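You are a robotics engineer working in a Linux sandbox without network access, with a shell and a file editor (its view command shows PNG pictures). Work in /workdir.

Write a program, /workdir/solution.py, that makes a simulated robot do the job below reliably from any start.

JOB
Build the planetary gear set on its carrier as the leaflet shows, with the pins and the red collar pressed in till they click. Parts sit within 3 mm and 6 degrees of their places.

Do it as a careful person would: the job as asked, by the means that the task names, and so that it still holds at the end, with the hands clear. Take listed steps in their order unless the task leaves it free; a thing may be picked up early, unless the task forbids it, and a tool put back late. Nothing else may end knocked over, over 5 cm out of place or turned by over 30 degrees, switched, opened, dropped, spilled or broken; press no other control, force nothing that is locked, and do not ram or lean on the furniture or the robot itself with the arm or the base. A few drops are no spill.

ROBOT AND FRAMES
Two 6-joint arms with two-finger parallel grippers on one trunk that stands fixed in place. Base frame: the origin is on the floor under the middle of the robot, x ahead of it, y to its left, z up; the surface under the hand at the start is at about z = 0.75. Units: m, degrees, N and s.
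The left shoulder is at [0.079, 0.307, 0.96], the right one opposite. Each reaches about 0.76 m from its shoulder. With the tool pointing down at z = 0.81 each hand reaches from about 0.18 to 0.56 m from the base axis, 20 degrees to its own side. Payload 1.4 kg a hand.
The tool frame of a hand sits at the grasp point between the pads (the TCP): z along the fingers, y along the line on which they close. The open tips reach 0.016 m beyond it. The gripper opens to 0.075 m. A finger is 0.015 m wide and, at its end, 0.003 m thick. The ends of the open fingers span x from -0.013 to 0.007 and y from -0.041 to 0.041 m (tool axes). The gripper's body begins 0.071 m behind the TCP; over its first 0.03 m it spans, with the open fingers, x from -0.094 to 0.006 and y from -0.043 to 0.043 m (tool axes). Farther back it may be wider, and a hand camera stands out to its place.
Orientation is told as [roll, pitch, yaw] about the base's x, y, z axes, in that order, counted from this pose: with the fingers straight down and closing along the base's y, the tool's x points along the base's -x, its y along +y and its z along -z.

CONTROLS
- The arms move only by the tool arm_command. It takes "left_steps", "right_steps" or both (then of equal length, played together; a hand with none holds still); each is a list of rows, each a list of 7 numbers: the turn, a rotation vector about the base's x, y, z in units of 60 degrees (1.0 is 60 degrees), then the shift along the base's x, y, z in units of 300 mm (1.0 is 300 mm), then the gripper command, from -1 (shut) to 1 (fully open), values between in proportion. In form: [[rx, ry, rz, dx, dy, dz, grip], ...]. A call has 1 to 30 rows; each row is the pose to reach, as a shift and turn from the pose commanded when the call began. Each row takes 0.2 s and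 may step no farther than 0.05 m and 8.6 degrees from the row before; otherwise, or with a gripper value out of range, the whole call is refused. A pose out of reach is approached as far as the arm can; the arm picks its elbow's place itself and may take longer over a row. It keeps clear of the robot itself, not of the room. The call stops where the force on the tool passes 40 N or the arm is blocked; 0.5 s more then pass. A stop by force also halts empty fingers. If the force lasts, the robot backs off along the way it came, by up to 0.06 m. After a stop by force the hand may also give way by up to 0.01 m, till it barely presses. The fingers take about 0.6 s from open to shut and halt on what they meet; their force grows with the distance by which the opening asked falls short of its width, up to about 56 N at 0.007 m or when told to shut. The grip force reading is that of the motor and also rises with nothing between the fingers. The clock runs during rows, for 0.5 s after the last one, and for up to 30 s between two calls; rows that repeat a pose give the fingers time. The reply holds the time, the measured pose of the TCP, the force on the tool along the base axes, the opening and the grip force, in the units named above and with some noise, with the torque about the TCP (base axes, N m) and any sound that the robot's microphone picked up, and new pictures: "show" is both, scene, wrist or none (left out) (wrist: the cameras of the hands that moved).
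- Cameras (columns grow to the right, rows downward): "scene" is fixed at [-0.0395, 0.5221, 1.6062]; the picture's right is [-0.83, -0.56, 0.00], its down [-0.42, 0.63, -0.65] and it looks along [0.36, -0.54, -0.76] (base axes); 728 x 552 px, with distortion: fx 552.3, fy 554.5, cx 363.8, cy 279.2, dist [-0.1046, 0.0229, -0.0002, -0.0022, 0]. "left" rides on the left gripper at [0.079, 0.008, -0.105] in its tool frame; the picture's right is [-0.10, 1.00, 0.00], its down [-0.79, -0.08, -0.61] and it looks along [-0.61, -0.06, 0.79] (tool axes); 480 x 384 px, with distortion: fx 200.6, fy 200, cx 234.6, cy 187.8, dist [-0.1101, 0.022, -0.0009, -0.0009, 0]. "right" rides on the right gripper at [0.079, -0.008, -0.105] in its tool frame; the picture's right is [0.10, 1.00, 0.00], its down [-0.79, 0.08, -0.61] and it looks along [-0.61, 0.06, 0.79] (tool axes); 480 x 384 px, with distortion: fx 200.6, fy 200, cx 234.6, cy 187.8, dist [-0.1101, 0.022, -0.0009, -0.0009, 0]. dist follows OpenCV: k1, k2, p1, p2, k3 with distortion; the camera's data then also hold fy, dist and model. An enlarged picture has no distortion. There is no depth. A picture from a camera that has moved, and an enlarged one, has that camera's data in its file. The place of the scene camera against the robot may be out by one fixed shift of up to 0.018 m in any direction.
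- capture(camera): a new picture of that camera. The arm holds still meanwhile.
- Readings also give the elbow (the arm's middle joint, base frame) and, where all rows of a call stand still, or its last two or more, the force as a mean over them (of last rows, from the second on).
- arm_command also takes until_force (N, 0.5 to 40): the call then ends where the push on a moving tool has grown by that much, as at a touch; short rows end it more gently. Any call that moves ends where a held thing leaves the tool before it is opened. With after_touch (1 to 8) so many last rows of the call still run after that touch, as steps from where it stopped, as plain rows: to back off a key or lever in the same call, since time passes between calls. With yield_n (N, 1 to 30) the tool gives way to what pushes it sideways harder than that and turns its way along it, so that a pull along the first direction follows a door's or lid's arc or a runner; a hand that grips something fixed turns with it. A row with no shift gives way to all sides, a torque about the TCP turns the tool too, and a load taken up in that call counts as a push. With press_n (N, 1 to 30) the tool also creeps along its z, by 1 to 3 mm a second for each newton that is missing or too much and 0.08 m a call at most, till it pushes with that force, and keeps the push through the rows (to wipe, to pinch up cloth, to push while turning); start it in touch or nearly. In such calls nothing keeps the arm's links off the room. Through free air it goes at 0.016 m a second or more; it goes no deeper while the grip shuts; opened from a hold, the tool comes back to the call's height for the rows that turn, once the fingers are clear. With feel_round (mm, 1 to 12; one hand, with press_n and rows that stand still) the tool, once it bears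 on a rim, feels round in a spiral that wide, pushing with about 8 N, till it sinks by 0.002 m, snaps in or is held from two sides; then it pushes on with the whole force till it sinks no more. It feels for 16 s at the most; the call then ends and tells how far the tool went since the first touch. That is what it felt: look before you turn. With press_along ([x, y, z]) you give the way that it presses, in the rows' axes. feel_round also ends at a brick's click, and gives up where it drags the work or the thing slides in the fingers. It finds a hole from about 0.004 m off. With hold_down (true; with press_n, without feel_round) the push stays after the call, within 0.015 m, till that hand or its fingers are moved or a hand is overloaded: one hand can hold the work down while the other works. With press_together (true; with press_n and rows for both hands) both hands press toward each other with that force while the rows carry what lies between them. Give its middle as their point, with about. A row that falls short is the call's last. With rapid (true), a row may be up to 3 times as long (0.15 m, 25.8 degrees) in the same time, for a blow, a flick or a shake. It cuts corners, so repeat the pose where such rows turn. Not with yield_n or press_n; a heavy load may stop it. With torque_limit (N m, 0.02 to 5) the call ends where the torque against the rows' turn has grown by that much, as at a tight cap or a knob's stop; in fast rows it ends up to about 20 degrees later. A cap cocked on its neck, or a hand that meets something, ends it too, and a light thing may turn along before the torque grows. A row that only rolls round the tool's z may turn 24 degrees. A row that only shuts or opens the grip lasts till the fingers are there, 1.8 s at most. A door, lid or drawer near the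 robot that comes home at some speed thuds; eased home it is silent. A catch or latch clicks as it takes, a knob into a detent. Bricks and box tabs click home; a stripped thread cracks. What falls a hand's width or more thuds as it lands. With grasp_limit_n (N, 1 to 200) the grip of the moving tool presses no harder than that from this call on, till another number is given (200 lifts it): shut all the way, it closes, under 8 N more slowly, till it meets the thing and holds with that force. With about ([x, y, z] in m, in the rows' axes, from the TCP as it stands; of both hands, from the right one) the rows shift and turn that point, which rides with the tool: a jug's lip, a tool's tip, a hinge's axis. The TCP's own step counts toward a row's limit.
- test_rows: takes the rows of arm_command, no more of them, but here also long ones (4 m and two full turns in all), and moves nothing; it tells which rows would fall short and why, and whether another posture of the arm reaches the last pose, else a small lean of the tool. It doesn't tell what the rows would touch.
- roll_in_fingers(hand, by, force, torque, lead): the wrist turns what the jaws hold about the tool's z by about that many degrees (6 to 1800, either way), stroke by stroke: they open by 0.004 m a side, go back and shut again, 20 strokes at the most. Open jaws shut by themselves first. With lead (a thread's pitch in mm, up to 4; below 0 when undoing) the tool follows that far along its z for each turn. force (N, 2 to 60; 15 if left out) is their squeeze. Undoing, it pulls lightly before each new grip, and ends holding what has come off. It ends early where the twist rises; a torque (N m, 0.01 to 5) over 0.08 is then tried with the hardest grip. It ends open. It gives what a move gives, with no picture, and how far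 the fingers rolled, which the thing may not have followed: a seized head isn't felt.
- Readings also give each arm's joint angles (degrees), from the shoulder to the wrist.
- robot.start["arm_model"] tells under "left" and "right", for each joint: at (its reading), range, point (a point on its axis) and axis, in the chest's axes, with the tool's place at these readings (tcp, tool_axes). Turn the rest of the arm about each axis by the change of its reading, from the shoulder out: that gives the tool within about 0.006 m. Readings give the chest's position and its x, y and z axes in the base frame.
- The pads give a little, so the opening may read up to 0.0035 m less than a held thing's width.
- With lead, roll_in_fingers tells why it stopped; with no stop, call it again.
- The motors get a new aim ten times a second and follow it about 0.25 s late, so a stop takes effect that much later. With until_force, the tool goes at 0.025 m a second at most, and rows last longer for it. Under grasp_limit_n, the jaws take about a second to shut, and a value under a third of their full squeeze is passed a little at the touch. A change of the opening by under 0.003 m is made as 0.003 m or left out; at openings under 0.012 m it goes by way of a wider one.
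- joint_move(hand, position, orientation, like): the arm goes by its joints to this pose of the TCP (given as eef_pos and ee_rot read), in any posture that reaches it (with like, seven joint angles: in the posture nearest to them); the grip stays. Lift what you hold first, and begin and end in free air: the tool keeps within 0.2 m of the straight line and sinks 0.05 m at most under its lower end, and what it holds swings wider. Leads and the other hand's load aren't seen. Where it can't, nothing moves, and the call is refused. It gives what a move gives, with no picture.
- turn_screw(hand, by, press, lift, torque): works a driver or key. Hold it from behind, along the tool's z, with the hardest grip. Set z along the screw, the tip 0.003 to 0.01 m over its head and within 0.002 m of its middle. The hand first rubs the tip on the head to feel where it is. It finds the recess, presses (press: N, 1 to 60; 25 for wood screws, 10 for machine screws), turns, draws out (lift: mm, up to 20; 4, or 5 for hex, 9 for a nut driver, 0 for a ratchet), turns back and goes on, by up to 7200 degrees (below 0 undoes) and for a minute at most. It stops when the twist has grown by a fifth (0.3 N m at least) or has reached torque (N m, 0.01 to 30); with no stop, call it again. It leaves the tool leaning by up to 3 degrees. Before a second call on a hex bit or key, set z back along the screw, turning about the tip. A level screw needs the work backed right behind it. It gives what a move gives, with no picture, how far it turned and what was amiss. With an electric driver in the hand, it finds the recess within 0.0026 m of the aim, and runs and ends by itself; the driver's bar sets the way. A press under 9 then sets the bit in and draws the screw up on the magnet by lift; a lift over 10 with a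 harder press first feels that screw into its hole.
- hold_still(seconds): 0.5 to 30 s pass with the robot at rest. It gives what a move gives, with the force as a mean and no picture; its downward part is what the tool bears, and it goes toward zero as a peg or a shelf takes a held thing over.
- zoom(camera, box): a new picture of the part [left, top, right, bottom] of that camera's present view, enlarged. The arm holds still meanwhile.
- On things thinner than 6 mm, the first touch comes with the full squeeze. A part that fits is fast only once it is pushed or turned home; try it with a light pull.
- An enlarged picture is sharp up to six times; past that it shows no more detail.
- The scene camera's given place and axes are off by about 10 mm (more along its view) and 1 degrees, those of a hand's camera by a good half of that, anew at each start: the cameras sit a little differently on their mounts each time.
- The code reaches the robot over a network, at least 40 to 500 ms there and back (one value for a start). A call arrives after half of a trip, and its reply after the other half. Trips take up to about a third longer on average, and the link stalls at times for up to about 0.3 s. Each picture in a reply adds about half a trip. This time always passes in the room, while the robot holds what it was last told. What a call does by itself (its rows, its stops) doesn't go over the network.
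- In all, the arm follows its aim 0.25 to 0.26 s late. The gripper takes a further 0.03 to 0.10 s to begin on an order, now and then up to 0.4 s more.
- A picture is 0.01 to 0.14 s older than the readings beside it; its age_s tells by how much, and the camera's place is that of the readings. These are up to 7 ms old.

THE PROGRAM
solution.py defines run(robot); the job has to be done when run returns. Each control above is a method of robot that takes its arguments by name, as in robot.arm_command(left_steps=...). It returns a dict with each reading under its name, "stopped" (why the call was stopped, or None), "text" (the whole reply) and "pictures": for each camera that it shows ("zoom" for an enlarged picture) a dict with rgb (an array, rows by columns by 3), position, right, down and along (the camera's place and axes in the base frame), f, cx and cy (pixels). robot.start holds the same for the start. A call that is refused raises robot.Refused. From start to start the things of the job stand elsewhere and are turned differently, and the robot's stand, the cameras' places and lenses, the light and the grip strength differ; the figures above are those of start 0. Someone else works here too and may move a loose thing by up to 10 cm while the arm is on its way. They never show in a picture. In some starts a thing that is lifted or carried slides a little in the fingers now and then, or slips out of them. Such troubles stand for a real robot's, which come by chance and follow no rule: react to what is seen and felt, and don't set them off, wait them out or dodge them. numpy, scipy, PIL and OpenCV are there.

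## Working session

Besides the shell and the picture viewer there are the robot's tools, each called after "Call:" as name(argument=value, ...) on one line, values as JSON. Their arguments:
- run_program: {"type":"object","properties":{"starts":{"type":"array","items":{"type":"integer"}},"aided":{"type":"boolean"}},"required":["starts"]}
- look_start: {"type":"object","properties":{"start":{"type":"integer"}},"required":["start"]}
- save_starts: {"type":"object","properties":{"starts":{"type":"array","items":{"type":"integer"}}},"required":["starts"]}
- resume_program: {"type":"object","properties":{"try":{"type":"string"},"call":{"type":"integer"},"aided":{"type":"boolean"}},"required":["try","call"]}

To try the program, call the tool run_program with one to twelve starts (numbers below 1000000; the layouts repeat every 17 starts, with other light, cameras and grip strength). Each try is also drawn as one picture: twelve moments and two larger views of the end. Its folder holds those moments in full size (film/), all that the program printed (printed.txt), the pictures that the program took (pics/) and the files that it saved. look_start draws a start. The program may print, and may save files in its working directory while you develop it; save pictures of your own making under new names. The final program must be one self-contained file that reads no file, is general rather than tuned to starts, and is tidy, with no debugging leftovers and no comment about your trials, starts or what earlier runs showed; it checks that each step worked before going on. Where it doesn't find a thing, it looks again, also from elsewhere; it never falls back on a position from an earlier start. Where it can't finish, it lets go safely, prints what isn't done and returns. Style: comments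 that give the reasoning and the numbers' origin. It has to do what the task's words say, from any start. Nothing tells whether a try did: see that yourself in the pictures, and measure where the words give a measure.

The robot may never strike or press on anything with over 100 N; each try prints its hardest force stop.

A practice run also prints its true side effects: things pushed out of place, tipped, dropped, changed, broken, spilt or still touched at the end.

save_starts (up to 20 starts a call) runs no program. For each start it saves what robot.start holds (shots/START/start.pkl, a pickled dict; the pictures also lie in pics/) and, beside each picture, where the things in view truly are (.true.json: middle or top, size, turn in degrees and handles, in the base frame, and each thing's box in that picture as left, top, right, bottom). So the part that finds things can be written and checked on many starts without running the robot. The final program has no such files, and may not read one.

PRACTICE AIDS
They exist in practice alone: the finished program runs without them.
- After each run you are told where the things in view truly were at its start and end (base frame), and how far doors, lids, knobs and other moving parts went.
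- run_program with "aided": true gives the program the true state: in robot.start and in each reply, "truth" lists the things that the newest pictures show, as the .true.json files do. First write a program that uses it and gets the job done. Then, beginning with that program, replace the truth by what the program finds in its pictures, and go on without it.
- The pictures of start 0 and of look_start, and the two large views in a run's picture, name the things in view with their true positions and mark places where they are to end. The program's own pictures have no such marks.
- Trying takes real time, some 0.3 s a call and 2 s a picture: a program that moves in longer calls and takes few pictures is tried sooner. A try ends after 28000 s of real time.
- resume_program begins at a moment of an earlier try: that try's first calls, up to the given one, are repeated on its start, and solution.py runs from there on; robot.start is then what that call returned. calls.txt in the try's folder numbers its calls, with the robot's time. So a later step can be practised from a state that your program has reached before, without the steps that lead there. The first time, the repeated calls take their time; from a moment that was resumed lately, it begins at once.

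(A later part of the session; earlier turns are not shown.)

```bash
cd /workdir && cat src/m8_handling.py src/m6_worker.py
```

```text
# ------------------------------------------------------------------ handling

PADS = 10 * Z                               # where a pad bears: 6 mm from its end and its edges
HOVER = 36.0                                # from this far above, the camera sees a part in full


class Grasp(namedtuple('Grasp', 'in_hand width skew')):
    """A part's pose in the shut fingers, the width between them, and the angle by which they turn
    it as they shut."""

    def pose(self, part):
        return upright(part.middle, self.skew) @ shift(-part.middle) @ part.pose @ inv(self.in_hand)

    @property
    def opening(self):
        return np.rint(self.width + 16 + 20 * abs(self.skew))


def grasps(part):
    """All ways to take a part, as one Grasp of arrays; how much less sure each is than the best;
    and a number that they share if they differ only by the part's symmetry."""
    shape = part.shape
    width, short, depth = shape.hold
    if not part.lies:
        # A pad rests on two teeth of a gear, or between two arms of the star plate.
        count = shape.teeth[0] if shape.teeth else 4 if shape is STAR else 24
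        sides = [-52, 52] if shape is RING else [0]     # the ring is taken by its wall
        yaw, lean, side = grid((np.arange(count) + 0.5) * 2 * np.pi / count,
                               np.r_[-35:0:10, 0:66:5] * DEG, sides)
        tips = side[:, None] * Y + depth * Z - short * X
        frame = np.eye(4) if part.stands else inv(part.pose) @ part.flipped()
        width, skew, risk, group = np.full_like(yaw, width), 0 * yaw, 0 * yaw, lean + side
    else:
        # Leaning far, across its near end, so that the far end can be stood on; else across its
        # middle. Where there is no room for that: across any end, askew, or from end to end.
        yaw, lean, skew, along = grid(np.arange(4) * np.pi / 2, np.r_[-35:0:9, 1:65:3] * DEG,
                                      np.array([0, -20, 20, -40, 40]) * DEG, [-1, 0, 1])
        across = abs(np.cos(yaw)) > 0.5
        keep = np.where(across, skew * along == 0, (skew == 0) & (along == 0))
        yaw, lean, skew, along, across = (v[keep] for v in (yaw, lean, skew, along, across))
        tips = along[:, None] * (shape.height / 2 - 5) * X - (shape.radius + 1) * Z
        frame = inv(part.pose) @ upright(part.middle, np.arctan2(*part.pose[1::-1, 2]))
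        width, group = np.where(across, width, shape.height), lean + 9 * yaw + 99 * along
        risk = 12 * abs(skew) + 4 * across * abs(along + (lean > 30 * DEG))
    pads = tips + 6 * (abs(np.sin(lean)) + np.cos(lean))[:, None] * Z
    tools = frame @ spin(2, yaw) @ shift(pads) @ spin(1, np.pi - lean) @ shift(-PADS)
    # Beyond 55 degrees the camera comes down to the bench; that is only for the farthest parts.
    return Grasp(inv(tools), width, skew), risk + 4 * (lean / DEG - 55).clip(0), group


def attitudes(shape, in_hand):
    """The poses, over the origin, in which a part so held can be put on the bench. A pin may lie
    or stand; any other part is put as nearly upright as the hand can lean."""
    x, y, z = in_hand[:3, 2]
    leans = wrap(np.arctan2(-x, -z) + np.arange(4) * np.pi / 2)
    leans = leans[abs(leans) < 65 * DEG] if shape is PIN else leans[:1].clip(-55 * DEG, 55 * DEG)
    for lean in [20 * DEG] if abs(y) > 0.7 else leans:
        pose = tool_pose(np.zeros(3), 0.0, lean) @ in_hand
        if abs(pose[2, 2]) > 0.94:
            pose = twist(np.r_[0, 0, 0, np.cross(pose[:3, 2], np.sign(pose[2, 2]) * Z)]) @ pose
        part = Part(shape, pose)
        yield shift(-np.r_[part.middle[:2], np.vstack(part.rims())[:, 2].min()]) @ pose


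class Handler(Worker):
    """A hand that takes parts and puts them down."""

    def strain(self, poses, opening, crowding, extra=0.0):
        """How awkward it is to work at each tool pose; infinite where it is out of reach."""
        leeway = np.minimum(self.leeway(poses), self.leeway(shift(HOVER * Z) @ poses))
        # At a lean of 20 degrees the camera looks on well and a push hardly bends the wrist.
        lean, cant = np.arcsin(-poses[:, 2, 0]), np.arcsin(poses[:, 2, 1])
        cost = ((lean - 20 * DEG) / (25 * DEG)) ** 2 + (cant / (10 * DEG)) ** 2 + extra
        cost += (self.joints(poses)[:, 5] / 2) ** 2 + 10 * DEG / np.maximum(leeway, 1e-3)
        cost += 20 * behind_plate(place_of(poses) - 15 * X,
                                  place_of(poses @ self.mount()) + HOVER * Z)
        cost[leeway < 2.5 * DEG] = np.inf
        order = np.argsort(cost)
        cost[order[300:]] = np.inf
        best = order[np.isfinite(cost[order])]
        if len(best):
            hull = hand_hull(opening, self.mount())
            points = apply(poses[best], hull)
            cost[best] += 2 * (8 - off_plate(points).min(1)).clip(0)
            points[:, hull[:, 2] < -30, 2] -= 6     # only the fingers may touch the bench
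            cost[best] += crowding(points)
        return cost

    def best_goal(self, in_hand, width, goals_for, crowding):
        """goals_for(hand, in_hand) gives the poses open to a part so held, and what they cost."""
        goals, extra = goals_for(self, in_hand)
        if not len(goals):
            return np.inf, np.eye(4)
        cost = self.strain(goals @ inv(in_hand), width + 8, crowding, extra)
        return cost.min(), goals[cost.argmin()]

    def plan(self, part, goals_for, crowding):
        """The cost of the easiest grasp that also gets the part to a goal, and that grasp."""
        ways, cost, group = grasps(part)
        tools = ways.pose(part)
        cost += 8 * (tools[:, :3, 1] @ self.bench.rails(part)) ** 2
        for failed in part.failures:
            cost += 6 * np.exp(-norm(norm(tools[:, :3, :3] - failed[:3, :3])) / 0.6
                               - norm((place_of(tools) - place_of(failed))[:, :2]) / 30)
        for barred in part.barred:
            cost[norm(norm(tools[:, :3, :3] - barred[:3, :3])) < 0.06] = np.inf
        for opening in np.unique(ways.opening):
            same = ways.opening == opening
            cost[same] = self.strain(tools[same], opening - 2, crowding, cost[same])
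        best, done = (np.inf, None), set()
        for k in np.argsort(cost):
            if cost[k] < best[0] and group[k] not in done:
                done.add(group[k])
                grasp = Grasp(*(values[k] for values in ways))
                total = cost[k] + self.best_goal(grasp.in_hand, grasp.width, goals_for, crowding)[0]
                if total < best[0]:
                    best = total, grasp
        return best

    def sink(self, goal, heights):
        """Comes down through these heights above a pose, making up for the miss at each. Only a
        steady descent keeps the joints' friction steady. It stops where something holds it back
        with some 4 N. Gives the height reached."""
        for k, height in enumerate(heights):
            stage = shift(height * Z) @ goal
            self.go(stage)
            lag = self.tool()[2, 3] - stage[2, 3]
            dbg.log('   sink', height, dbg.d6(stage, self.tool()), self.force, self.gap)  #D
            if self.stopped or (lag > 2 and self.force[2] + self.load > 3) or (k and lag > 8):
                break
            self.correct(stage)
        return height + lag

    def rise(self, height):
        self.go(shift(height * Z) @ self.tool())

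    def spot(self, view, part, reach, beliefs):
        """Looks for a loose part within reach of its last pose, and notes where it is now. A later,
        looser belief has to explain the picture clearly better than the first."""
        turns = np.array([0, -12, -6, 6, 12] if part.lies or part.shape is STAR else [0]) * DEG
        poses = upright(part.middle, turns) @ shift(-part.middle) @ part.pose
        fits = [locate(self.bench, view, part, poses, reach, belief) for belief in beliefs]
        merits = [fit.share - 0.08 * k if fit else 0 for k, fit in enumerate(fits)]
        fit = fits[np.argmax(merits)]
        dbg.show('spot', view, fit or dbg.LAST)  #D
        dbg.log('spot', part.shape.name, np.array(merits) * 10, fit and dbg.d6(part.pose, fit.pose), part.middle, dbg.truth(part.middle))  #D
        if fit:
            part.pose = fit.pose
        return fit

    def study(self, part):
        """Takes a close look at a part: from above, or aslant to see a pin's end. If three looks
        don't tell its ends apart, it counts as it is; it is looked at again once it stands."""
        shape, sides = part.shape, [Z]
        if shape is PIN:
            sides = unit(Z + np.outer([1, -1], part.pose[:3, 2])) if part.lies else ASLANT
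        view = self.inspect(part.middle, shape.size + 18, 150 + shape.size, part.doubts, sides)
        part.doubts += 1
        if not view:
            raise Trouble('the %s cannot be seen from near' % shape.name)
        fit = self.spot(view, part, 14, [resting_belief(shape, 8), belief_of(15, 12)])
        if not fit or (shape is PIN and fit.share < 0.5):   # any straight edge is half a pin
            raise Missing('the %s is not where it was' % shape.name, part)
        end = socket_end(view, part.pose) if shape is PIN else 1
        if end < 0:
            part.pose = part.flipped()
        if end or part.doubts > 2:
            part.studied_by, part.doubts = self.side, 0

    def home_in(self, part):
        """Looks at a part from between the fingers; False if it should show but doesn't. This view
        may be flat, so it says little about the distance, and that stays as it was."""
        eye = place_of(self.camera())
        if behind_plate(part.middle - part.shape.size / 2 * X, eye):
            return True
        view = self.look(part.middle, part.shape.size + 14)
        points = apply(part.pose, part.shape.seen_from(eye, part.pose)[:, :3])
        return (self.bench.hidden(view, points, [part]).mean() > 0.6
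                or bool(self.spot(view, part, 9, [belief_of([1.5, 1.5, 1], [1, 1, 5])])))

    def measure(self, view, swings=(0,), needed=0.0):
        """Finds the held part in a picture, and notes how it sits in the fingers. It may have swung
        between the pads by about one of these angles (degrees)."""
        part, pads = self.held, view.tool @ shift(PADS)
        # The smaller a part, the less its apparent size tells about its distance.
        facing = upright(np.zeros(3), yaw_of(view.tool))
        belief = belief_of([part.shape.radius / 20, 1.5, 1.5], [3, 3, 8], facing)
        poses = pads @ spin(1, np.array(swings) * DEG) @ shift(-PADS) @ self.in_hand
        fits = [locate(self.bench, view, part, [pose], 8, belief) for pose in poses]
        fits = [fit for fit in fits if fit and fit.support > needed]
        fit = max(fits, key=lambda fit: fit.agree.sum(), default=None)
        dbg.log('held', len(swings), fit and fit.support, fit and dbg.d6(view.tool @ self.in_hand, fit.pose), self.gap, dbg.truth(place_of(poses[0])))  #D
        if fit:
            self.in_hand = inv(view.tool) @ fit.pose
        part.pose = view.tool @ self.in_hand
        return fit

    def pick(self, part, grasp):
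        dbg.log('PICK', self.side, part.shape.name, dbg.tp(grasp.pose(part)), grasp.skew)  #D
        part.studied_by = None
        part.failures.append(grasp.pose(part))          # until it has worked
        self.travel(shift(HOVER * Z) @ grasp.pose(part))
        for heights in ([HOVER, 27, 20, 15, 12], [9, 6, 4, 2, 0]):
            if not self.home_in(part) and heights[0] == HOVER:
                raise Missing('the %s is no longer there' % part.shape.name, part)
            goal = grasp.pose(part)
            height = self.sink(goal, heights)
            if height > heights[-1] + 6:
                raise Trouble('the fingers could not get down to the %s' % part.shape.name)
        if height > 1.5:
            self.sink(goal, [0, -1])
        self.grip(0)
        dbg.log('gripped', self.gap, dbg.d6(goal, self.tool()))  #D
        # Too deep, the fingers shut on the rails under a thin part, or wedge between its arms.
        for extra in (1.5, 3) if part.shape in (BEARING, STAR) else ():
            if self.gap > grasp.width + 1:
                self.grip(grasp.opening)
                self.rise(16)
                self.sink(goal, extra + np.array([12, 9, 6, 4, 2, 0]))
                self.grip(0)
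                dbg.log('regripped', self.gap, dbg.d6(goal, self.tool()))  #D
        # The pads give, so the gap reads up to 3.5 mm less than the width.
        if not -4.5 < self.gap - grasp.width < (2 if part.shape is BEARING else 4.5):
            self.grip(grasp.opening)
            raise Trouble('the fingers missed the %s' % part.shape.name)
        miss = inv(self.tool()) @ goal
        miss[1, 3] = 0                                  # the pads have centred the part
        self.held, self.held_gap, self.in_hand = part, self.gap, miss @ grasp.in_hand
        self.rise(HOVER)
        dbg.log('lifted', self.gap, self.force, self.in_hand[:3, 3])  #D
        if self.force[2] + self.load < -7 and self.tool()[2, 3] < goal[2, 3] + HOVER / 2:
            self.held, self.in_hand = None, np.eye(4)
            self.go(goal)
            self.grip(grasp.opening)
            raise Trouble('the fingers took hold of something fixed')

    def carry(self, goals_for, crowding, height):
        """Brings the held part to this height above the easiest of the goals, and gives that goal.
        Where the part is then seen to have swung in the fingers, the goal is chosen anew."""
        part = self.held
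        for _ in range(3):
            before = self.in_hand
            cost, goal = self.best_goal(before, self.gap, goals_for, crowding)
            dbg.log('CARRY', cost, dbg.tp(goal @ inv(before)))  #D
            if cost == np.inf:
                raise Trouble('the %s cannot be put down as it is held' % part.shape.name)
            self.travel(shift(height * Z) @ goal @ inv(before))
            view = self.look(Part(part.shape, self.tool() @ before).middle, part.shape.size + 16)
            fit = self.measure(view) or self.measure(view, np.arange(-90, 91, 7.5), 0.7)
            dbg.show('carry', view, fit or dbg.LAST)  #D
            if tilt_of(inv(before) @ self.in_hand) < 7 * DEG:
                return goal
        raise Trouble('the %s does not keep still in the fingers' % part.shape.name)

    def let_go(self, room):
        """Takes the strain off the arm, opens by this much and draws the hand up."""
        part = self.held
        part.pose = self.tool() @ self.in_hand
        self.held, self.in_hand, self.lead = None, np.eye(4), np.zeros(6)
        self.go(self.tool())
        self.grip(self.gap + room)
        self.rise(HOVER)

    def set_down(self, goals_for, crowding):
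        part = self.held
        pose = self.carry(goals_for, crowding, 30)
        heights = np.r_[26, 19, 13, 8, 4, 2:-11:-2]
        height = self.sink(pose @ inv(self.in_hand), heights)
        dbg.log('touched', height)  #D
        if height > 8:
            self.bench.clutter[norm(self.bench.spots - on_bench(place_of(pose))[:3, 3]) < 30] = LOW
            raise Trouble('something is in the way of the %s' % part.shape.name)
        self.let_go(24)
        part.pose, part.moves, part.failures, part.barred = pose, part.moves + 1, [], []


# ------------------------------------------------------ moving over the bench

ASLANT = unit(Z + 0.62 * heading(np.arange(12) * np.pi / 6))    # sides that show heights


def grid(*axes):
    """All combinations of the values, as one flat array for each axis."""
    return [values.ravel() for values in np.meshgrid(*axes, indexing='ij')]


class Worker(Hand):
    """A hand that knows the bench and what it is holding."""

    def __init__(self, robot, side, bench):
        super().__init__(robot, side)
        self.bench = bench
        self.outward = np.sign(self.chain.base[1])

    def bearing(self, point):
        return np.arctan2(*(point - self.chain.base)[1::-1])

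    def hull(self, opening=None):
        points = hand_hull(self.gap if opening is None else opening, self.mount())
        if self.held:
            points = np.vstack([points, *Part(self.held.shape, self.in_hand).rims()])
        return points

    def raised(self, q, height):
        """Joint angles with the tool lifted to this height, as nearly as the arm can."""
        T = self.tool(q)
        q = self.joints(shift(max(0, height - T[2, 3]) * Z) @ T)
        low = self.chain.low + 2 * DEG
        low[2] = 16 * DEG
        return np.clip(q, low, self.chain.high - 2 * DEG)

    def travel(self, goal):
        """Goes to a pose by the joints, over everything in the way but no higher than need be,
        so that a part that is lost hasn't far to fall."""
        above, hull = self.bench.relief([self.held], margin=10), self.hull()
        ends = np.array([self.q, self.joints(goal)])
        lowest, best = self.tool(ends)[:, 2, 3].min(), None
        for height in lowest + np.r_[0:100:10, 100:301:25]:
            first, last = (self.raised(q, height) for q in ends)
            across = np.linspace(first, last, int(abs(last - first).max() / (2 * DEG)) + 2)
            points = apply(self.tool(across), hull)
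            room = min(above(points).min(), off_plate(points).min() - 20)
            if best is None or room > best[0] + 1:
                best = room, across
            if room >= 10:
                break
        self.lead = np.zeros(6)
        self.follow([*best[1][::3], best[1][-1], ends[1]])
        dbg.log('   travel', self.side, dbg.d6(goal, self.tool()), self.force)  #D
        # Friction alone leaves the arm up to 12 mm off its goal, or reads as several newtons.
        astray = norm(change(goal, self.tool())[:3]) > 12
        if self.stopped or (astray and norm(self.force + self.load * Z) > 8):
            near = norm((self.bench.spots - place_of(self.tool()))[..., :2]) < 130
            self.bench.clutter[near & (self.bench.clutter >= LOW)] += 40    # taller than thought
            raise Trouble('the %s hand met something on its way' % self.side)
        if astray or abs(self.q - ends[1]).max() > 2 * DEG:
            self.aim = self.command_for(self.q)     # the robot's command was not the one meant
            self.follow([ends[1]])

    def reaches(self, goal):
        """Asks the robot whether, with the fingers as they are, it gets there clear of itself. The
        command may have to lead the tool by some millimetres, which is allowed for."""
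        q = self.joints(shift([-3, 0, -5]) @ goal)
        path = [*np.linspace(self.raised(self.q, 950), self.raised(q, 950), 6), q]
        return 'would meet' not in self.robot.test_rows(**self.rows(path))['text']

    def park(self):
        goal = tool_pose([270, 430 * self.outward, 970], 30 * DEG * self.outward, 15 * DEG)
        if norm(place_of(goal) - place_of(self.tool())) > 40:
            self.travel(goal)

    def viewpoints(self, point, distance, sides=(Z,)):
        """Free poses from which the camera sees a point ahead of the fingers; first those that
        are near, and that look from one of these sides."""
        yaw, lean, side, stretch = grid(np.arange(-120, 121, 20) * DEG, np.arange(-10, 56, 8) * DEG,
                                        [-0.4, 0, 0.4], [1, 1.25, 1.6, 2])
        T = tool_pose(np.zeros(3), yaw + self.bearing(point), lean)
        # 0.45 up in the picture is midway between its upper border and the fingertips.
        ray = unit(np.c_[side, np.full_like(side, -0.45), np.ones_like(side)])
        seen = apply(self.mount(), ray * (distance * stretch)[:, None])
        T[:, :3, 3] = point - np.einsum('nij,nj->ni', T[:, :3, :3], seen)
        eye = place_of(T @ self.mount())
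        usable = (self.leeway(T) > 4 * DEG) & ~behind_plate(point - 15 * X, eye - 40 * X)
        T, eye, stretch, side = T[usable], eye[usable], stretch[usable], side[usable]
        above = self.bench.relief([self.held], margin=16)
        sight = point + np.linspace(0.25, 1, 8)[:, None] * (eye - point)[:, None]
        points = apply(T, self.hull())
        free = (above(points).min(1) > 20) & (off_plate(points).min(1) > 35)
        askew = np.arccos((unit(eye - point) @ np.transpose(sides)).max(1).clip(max=1))
        cost = (askew / (22 * DEG)) ** 2 + 5 * np.log(stretch)
        cost += abs(side) + norm(self.joints(T) - self.q) / 2 + 10 * (above(sight).min(1) < -10)
        return T[free][np.argsort(cost[free])]

    def face(self, point, distance, choice=0, sides=(Z,)):
        """Goes to where a point is seen well, if there is such a place. A higher choice looks
        from another side."""
        poses = self.viewpoints(point, distance, sides)[:60]
        if len(poses):
            self.travel(spread_out(poses, self.joints(poses), choice + 1)[-1])
        return len(poses) > 0

    def inspect(self, point, radius, distance, choice=0, sides=(Z,)):
        return self.look(point, radius) if self.face(point, distance, choice, sides) else None


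def spread_out(things, places, count):
    """The first thing, and then each time the one farthest from those already chosen."""
    chosen = [0]
    while len(chosen) < count:
        chosen.append(norm(places[:, None] - places[chosen]).min(1).argmax())
    return things[chosen]
```

```bash
cd /workdir && cat src/m7_survey.py src/m5_bench.py
```

```text
# ------------------------------------------------------- survey and calibration

# How many of each there are, in the order in which they are told apart: the later ones have
# plain outlines that pieces of the earlier ones share.
SET = {RING: 1, STAR: 1, SUN: 1, COLLAR: 1, PINION: 4, BEARING: 1, PIN: 4}
TIPS = 12 * Z                               # the point between the fingertips, in tool axes


def on_bench(place, yaw=0.0, height=0.0):
    return upright([place[0], place[1], TABLE + height], yaw)


def resting_poses(shape, place):
    """The ways in which a part lies at a place when it is left alone."""
    if shape is PIN:
        lying = shift(6 * Z) @ spin(1, np.pi / 2) @ shift(-18 * Z)
        return [on_bench(place, yaw) @ lying for yaw in np.arange(0, 180, 12) * DEG]
    if shape is STAR:
        return [on_bench(place, yaw, 9) for yaw in np.arange(0, 90, 6) * DEG]
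    return [on_bench(place, 0, 9 if shape is BEARING else 0)]


def standing_poses(shape, place):
    return [on_bench(place)]


def poses_on_disc(shape, place):
    poses = resting_poses(shape, place)
    return shift((DISC - 9 * (shape in (BEARING, STAR))) * Z) @ poses


def resting_belief(shape, reach):
    """Thin parts lie on rails, or aslant beside one; the others flat on the bench."""
    if shape in (BEARING, STAR):
        return belief_of([reach, reach, 6], 12)
    return belief_of([reach, reach, 2], [1.5, 1.5, 12])


def examine(bench, view, shape, pose, belief, without=(), prior=None):
    """Fits a shape near a pose; None unless the picture bears it out."""
    fit = refine(view, bench.outline(view, shape, without), pose, belief, prior)
    dbg.LAST = fit  #D
    fit.share = fit.agree.sum() / len(shape.seen_from(view.eye, fit.pose))
    fit.toothed = False
    if shape.teeth:
        clarity, turned = bench.teeth(view, shape, fit.pose, without)
        if clarity > 0.48:                  # gears give over 0.53, things like them under 0.42
            fit.toothed, fit.pose = True, turned
    # The ring is dark on a dark mat, so it is known mainly by its teeth.
    needed = 0.25 if shape is RING else 0.5
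    return fit if fit.support > needed and fit.share > needed / 2 else None


def locate(bench, view, part, poses, reach, belief):
    """Finds a known part within reach of one of these poses, of which the first is expected."""
    found = search(view, bench.outline(view, part.shape, [part]), poses, reach, count=3)
    fits = [examine(bench, view, part.shape, pose, belief, [part], poses[0]) for _, pose in found]
    return max(filter(None, fits), key=lambda fit: fit.share, default=None)


def discover(bench, shape, views, poses_at=resting_poses, least=0.6, missed=()):
    """Adds the parts of this kind that the pictures show and that are not known yet. Real ones
    show over 0.8 of their edges, corners of other things up to 0.7; each look in vain that was
    taken at a place counts against it."""
    fits = []
    for view in views:
        found = search(view, lambda pose: shape.seen_from(view.eye, pose),
                       poses_at(shape, view.target), 170, level=True, count=SET[shape] + 1)
        for score, pose in found:
            if score > (0.25 if shape.teeth else 0.5 if shape is STAR else 0.68):
                fit = examine(bench, view, shape, pose, resting_belief(shape, 5), bench.parts)
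                if fit and (fit.toothed or not shape.teeth):
                    middle = Part(shape, fit.pose).middle
                    fit.merit = (0.9 + fit.share / 10 if fit.toothed else fit.share) - 0.15 * sum(
                        norm(place - middle) < 10 for place in missed)
                    fits.append(fit)
    for fit in sorted(fits, key=lambda fit: -fit.merit):
        part = Part(shape, fit.pose)
        known = any(norm((other.middle - part.middle)[:2]) < max(other.shape.radius, 10) + 2
                    for other in bench.parts if other.shape is not CARRIER)
        # Only what lies on the carrier's disc is that high, and nothing fits far under it.
        out = min(norm((other.middle - part.middle)[:2]) for other in bench.of_kind(CARRIER))
        possible = out < 64 if part.middle[2] > TABLE + DISC - 5 else out > 55
        possible &= bench.clutter[bench.cells(part.middle)] < 3 * LOW or bench.bare[
            norm(bench.spots - part.middle) < shape.radius + 20].any()      # else it is a drawing
        if possible and not known and fit.merit > least and len(bench.of_kind(shape)) < SET[shape]:
            bench.parts.append(part)


def sweep(hand, offset=0):
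    """Overlapping pictures of this hand's half of the bench, as far as either arm reaches."""
    views = []
    rows = (70, 230, 390) if hand.outward > 0 else (-90, -240, -390)
    for k, y in enumerate(rows):
        for x in (260, 410, 560, 710)[::(-1) ** k]:
            view = hand.inspect(np.array([x - offset, y + offset, TABLE + 10]), 120, 300)
            if view:
                views.append(view)
    hand.park()
    return views


def find_carrier(bench, view, place, reach, yaws):
    outline = bench.outline(view, CARRIER, bench.parts)
    poses = [on_bench(place, yaw, DISC) for yaw in yaws]
    fits = [refine(view, outline, pose, belief_of(30, 6), reaches=(10, 6, 4, 3, 2, 2))
            for score, pose in search(view, outline, poses, reach, level=True) if score > 0.2]
    return fits[0] if fits and fits[0].support > 0.6 and len(fits[0].edges) > 120 else None


def find_fingers(hand):
    """Takes a picture of the open fingers. Gives where the point between their tips is in the
    camera's axes, or None if they don't stand out. Their gap tells the distance."""
    view = hand.look(apply(hand.tool(), TIPS), 50)
    edges = finger_edges(view.gap)
    ray = unit(apply(view.tool, TIPS) - view.eye)
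    poses = shift(np.arange(-28, 29, 4)[:, None] * ray) @ view.tool
    for _, pose in search(view, lambda pose: edges, poses, 14):
        fit = refine(view, lambda pose: edges, pose, belief_of(10, 0.3))
        dbg.log('fingers', hand.side, fit.support, apply(inv(view.tool) @ fit.pose, TIPS) - TIPS)  #D
        return apply(fit.seen, TIPS) if fit.support > 0.6 else None


def calibrate(hands, fits, tips, carrier):
    """Sets the hands' errors and the carrier's place so that all pictures show it there, level,
    and show the fingertips where they are."""
    # Likely sizes of the errors, from the task's description of arms and cameras.
    likely = np.r_[[0.7 * DEG] * 3, [3 * DEG] * 3, [10] * 3, [9] * 3, [0.5 * DEG] * 3, [0.3] * 3]
    noise = np.r_[[0.5] * 3, [0.2 * DEG] * 3]

    def misses(x):
        pose, out = on_bench(x[:2], x[2] * DEG, DISC), [x[3:]]
        for hand, errors in zip(hands, x[3:].reshape(len(hands), -1) * likely):
            own = [fit for fit in fits if fit.view.hand is hand]
            cameras = hand.camera(np.reshape([fit.view.q for fit in own], (-1, 6)), errors)
            out += [change(pose, camera @ fit.seen) / noise for camera, fit in zip(cameras, own)]
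            out += [(apply(hand.mount(errors), seen) - TIPS) / 0.4 for seen in tips[hand.side]]
        return np.concatenate(out)

    start = np.concatenate([carrier.pose[:2, 3], [yaw_of(carrier.pose) / DEG]]
                           + [hand.errors / likely for hand in hands])
    result = least_squares(misses, start, loss='soft_l1', f_scale=2, max_nfev=25)
    carrier.pose = on_bench(result.x[:2], result.x[2] * DEG, DISC)
    for hand, errors in zip(hands, result.x[3:].reshape(len(hands), -1) * likely):
        hand.errors = errors


def set_up(hands, bench, carrier):
    """Each hand looks at the carrier from well spread postures and is calibrated on it."""
    fits, tips = [], {hand.side: [] for hand in hands}
    for hand in hands:
        poses = hand.viewpoints(place_of(carrier.pose), 220)
        poses = poses[:max(12, len(poses) * 2 // 3)]
        for k, pose in enumerate(spread_out(poses, hand.joints(poses), 8)):
            hand.travel(pose)
            seen = find_fingers(hand) if len(tips[hand.side]) < 4 else None
            if seen is not None:
                tips[hand.side].append(seen)
            view = hand.look(place_of(carrier.pose), 85 if k else 105)
            yaws = yaw_of(carrier.pose) + np.arange(-8, 9, 4) * DEG
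            fit = find_carrier(bench, view, place_of(carrier.pose), 50, yaws)
            if fit:
                fits.append(fit)
                if k in (0, 3):
                    calibrate(hands, fits, tips, carrier)
        calibrate(hands, fits, tips, carrier)
        hand.park()


def survey(hands, bench, offset):
    """Finds the carrier, calibrates the hands on it and then finds the parts. Gives the carrier."""
    bench.parts.clear()
    for hand in hands:
        hand.park()
    views = [view for hand in hands for view in sweep(hand, offset)]
    fits = [find_carrier(bench, view, view.target, 130, np.arange(-45, 45, 7.5) * DEG)
            for view in views if abs(view.target[1]) < 260]
    fits = [fit for fit in fits if fit]
    if not fits:
        raise Trouble('the carrier was not found')
    best = max(fits, key=lambda fit: fit.agree.sum()).pose
    carrier = Part(CARRIER, on_bench(place_of(best), yaw_of(best), DISC))
    bench.parts.append(carrier)
    set_up(hands, bench, carrier)
    for view in views:
        view.refresh()
    for hand in hands:
        bench.take_in([view for view in views if view.hand is hand])
    bench.map_clutter()
    for shape in SET:
        discover(bench, shape, views)
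    bench.map_clutter()
    return carrier


# --------------------------------------------------------------------- bench

# Front, half width and top of the plate that the arms stand on, from where the robot stops short.
PLATE = np.array([168.0, 440.0, 846.0])
LOW, TRAY = 22.0, 6.0                       # height of racks and loose things; of the tray's plate
UNSEEN = 90.0                               # height allowed for where no picture reaches
TALL, SLOPE = 290.0, 2.3                    # the leaflet's stand: its height, and rise over run


def off_plate(points):
    return (abs(points) - PLATE).max(-1)


def behind_plate(points, eye):
    """Which points on the bench the robot's plate hides from an eye above it."""
    share = (PLATE[2] - points[..., 2:]) / np.maximum(eye[..., 2:] - points[..., 2:], 1)
    crossing = points + share.clip(0, 1) * (eye - points)
    return ((np.minimum(crossing[..., 0], points[..., 0] + 25) < PLATE[0])
            & (abs(crossing[..., 1]) < PLATE[1]))


def disc(radius):
    return cv2.getStructuringElement(cv2.MORPH_ELLIPSE, (2 * radius + 1,) * 2)


def regions(view):
    """Splits a picture at its edges. Gives a picture of how blue each pixel is, and for each large
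    region its mask and how mottled it is; both in logarithms, which exposure leaves alone."""
    log = np.log(cv2.GaussianBlur(view.rgb, (0, 0), 1.3) + 20)
    slope = norm(np.dstack([cv2.Sobel(log, -1, 1, 0), cv2.Sobel(log, -1, 0, 1)])) / 8
    labels, _ = ndimage.label(ndimage.binary_opening(slope < 0.04, iterations=2))
    core = labels * (ndimage.distance_transform_edt(labels > 0) > 8)
    grey = log.mean(-1)
    band = abs(cv2.GaussianBlur(grey, (0, 0), 2) - cv2.GaussianBlur(grey, (0, 0), 4))
    large = np.flatnonzero(np.bincount(core.ravel())[1:] > 400) + 1
    return log[..., 2] - log[..., 0], [(labels == k, np.median(band[core == k])) for k in large]


class Bench:
    """The parts that are known, and a map of the heights of everything else."""
    CELL = 2.0

    def __init__(self):
        x, y = np.meshgrid(np.arange(-100, 1000, self.CELL), np.arange(-720, 780, self.CELL),
                           indexing='ij')
        self.spots = np.dstack([x, y, np.full_like(x, TABLE)])
        self.parts = []
        # Until the bench has been seen, all of it counts as crowded, and its back as tall.
        self.clutter = np.clip((x - 490) * SLOPE, 70, TALL).astype(np.float32)
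        self.back = self.clutter > 70
        self.bare = np.zeros(x.shape, bool)
        self.paper = np.zeros(x.shape, bool)
        self.seen = np.zeros(x.shape, bool)

    def of_kind(self, shape):
        return [part for part in self.parts if part.shape is shape]

    def cells(self, points):
        index = np.rint((points[..., :2] - self.spots[0, 0, :2]) / self.CELL).astype(int)
        return tuple(np.moveaxis(index.clip(0, np.array(self.bare.shape) - 1), -1, 0))

    def footprint(self, points):
        mask = np.zeros(self.bare.shape, np.uint8)
        corners = np.stack(self.cells(points)[::-1], -1).astype(np.int32)
        return cv2.fillConvexPoly(mask, cv2.convexHull(corners), 1) > 0

    def take_in(self, views):
        """Marks what the pictures of one camera show as bare mat and as paper. The mat is mottled
        (0.0035 and more) and paper is not (under 0.002); floor and wood are mottled too, but
        less blue by 0.2 and more."""
        split = [regions(view) for view in views]
        tint = np.percentile(np.concatenate([blue[mask] for blue, found in split
                                             for mask, mottle in found if mottle > 0.0028]), 85)
        for view, (blue, found) in zip(views, split):
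            kinds = np.ones(blue.shape, np.uint8)
            for mask, mottle in found:
                if mottle < 0.0022 and view.rgb[mask].mean() > 90:
                    kinds[mask] = 2
                elif mottle > 0.0028 and abs(np.median(blue[mask]) - tint) < 0.09:
                    kinds[mask & (abs(blue - tint) < 0.17)] = 3
            pixels = view.pixels(self.spots).astype(np.float32)
            kinds = cv2.remap(kinds, pixels, None, cv2.INTER_NEAREST)
            self.seen |= kinds > 0
            self.paper |= kinds == 2
            self.bare |= kinds == 3

    def map_clutter(self):
        """Whatever no picture shows as bare, and is no known part, stands on the bench. Sheets of
        paper, which stand behind the work, lean back from their near edge."""
        taken = ~self.bare
        for part in self.parts:
            if part.shape not in (BEARING, STAR):       # these two lie on a tray, which stays
                mask = self.footprint(np.vstack(part.rims())).astype(np.uint8)
                taken &= cv2.dilate(mask, disc(5)) == 0
        taken = cv2.morphologyEx(taken.astype(np.uint8), cv2.MORPH_OPEN, disc(3))
        taken = (cv2.dilate(taken, disc(7)) > 0) & ~self.bare   # a part may lie against a rack
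        sheets = self.paper & taken & (self.spots[..., 0] > self.of_kind(CARRIER)[0].middle[0])
        sheets = cv2.morphologyEx(sheets.astype(np.uint8), cv2.MORPH_CLOSE, disc(6))
        sheets = cv2.morphologyEx(sheets, cv2.MORPH_OPEN, disc(12))
        sheets = cv2.morphologyEx(sheets, cv2.MORPH_CLOSE, np.ones((1, 75), np.uint8))  # drawings
        sheets = (cv2.dilate(sheets, disc(7)) > 0) & taken
        sheets |= ~self.seen & self.back
        sheets = ndimage.binary_propagation(sheets, np.outer([0, 1, 1], [0, 1, 0]), taken)
        # The near edge is taken over a width of 120 mm, since a stand's sides are upright.
        behind = np.cumsum(ndimage.maximum_filter1d(sheets, 61), 0) * self.CELL
        self.clutter = np.where(sheets, (behind * SLOPE).clip(LOW, TALL), taken * LOW)
        self.clutter[~self.seen] = self.clutter[~self.seen].clip(UNSEEN)
        self.clutter = self.clutter.astype(np.float32)
        for part in self.parts:
            if part.shape in (BEARING, STAR):
                near = norm(self.spots - part.middle) < part.shape.radius + 45
                self.clutter[near & (self.clutter == LOW)] = TRAY

    def rails(self, part):
        """The way that the two rails under the bearing run, if this is the bearing and on the tray:
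        along the line to the star plate. They are longer than the bearing is wide."""
        if part.shape is BEARING and part.middle[2] > TABLE + TRAY - 1:
            for star in self.of_kind(STAR):
                return unit(star.middle - part.middle)
        return np.zeros(3)

    def relief(self, without=(), margin=2):
        """A function that tells how far points are above whatever lies within margin of them."""
        height = self.clutter + np.float32(TABLE)
        for part in self.parts:
            if part not in without:
                for rim in part.rims():
                    mask = self.footprint(rim)
                    height[mask] = np.maximum(height[mask], rim[:, 2].max())
        height = cv2.dilate(height, disc(int(margin / self.CELL)))
        return lambda points: points[..., 2] - height[self.cells(points)]

    def crowding(self, part):
        """A function that gives, for sets of points, the cost of being in or close to anything but
        this part. Shadows make things look up to 18 mm wider on the map, so a set that only
        reaches into the outskirts of one may well be free."""
        bare, *grown = (self.relief([part], margin) for margin in (0, 2, 6, 12))
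        inland = ndimage.distance_transform_edt(bare(self.spots) < -1) * self.CELL

        def cost(points):
            sunk = [(-above(points) - 2).clip(0) for above in grown]
            deep = np.minimum(inland[self.cells(points)], 1.5 * sunk[0])
            return np.max([deep, *sunk], -1).T @ [3, 1, 0.2, 0.06]
        return cost

    def hidden(self, view, points, without):
        hidden = view.behind_fingers(points) | behind_plate(points, view.eye)
        hidden |= ~view.inside(view.pixels(points))
        for part in self.parts:
            if part not in without and len(points) and norm(part.middle - points[0]) < 220:
                hidden |= part.hides(points, view.eye)
        return hidden

    def outline(self, view, shape, without=()):
        """A function that gives the edges of a shape which this view would show at a pose."""
        def visible(pose):
            edges = shape.seen_from(view.eye, pose)
            return edges[~self.hidden(view, apply(pose, edges[:, :3]), without)]
        return visible

    def teeth(self, view, shape, pose, without=()):
        """Gives how clearly a gear's teeth show, from 0 to 1, and its pose turned so that one of
        them points along x. Their ends are brighter than the gaps, which makes a wave."""
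        count, radius, z = shape.teeth
        angle = np.arange(count * 8) * np.pi / (4 * count)
        points = apply(pose, radius * heading(angle) + z * Z)
        grey = np.log(view.sample(view.pixels(points)).mean(-1) + 20)
        wave = grey - ndimage.uniform_filter1d(grey, 8, mode='wrap')
        wave *= ~ndimage.maximum_filter1d(self.hidden(view, points, without), 8, mode='wrap')
        phase = wave @ np.exp(1j * count * angle)
        clarity = abs(phase) / np.sqrt((wave @ wave + 0.05) * max(np.count_nonzero(wave), 32) / 2)
        return clarity, pose @ spin(2, np.angle(phase) / count)
```

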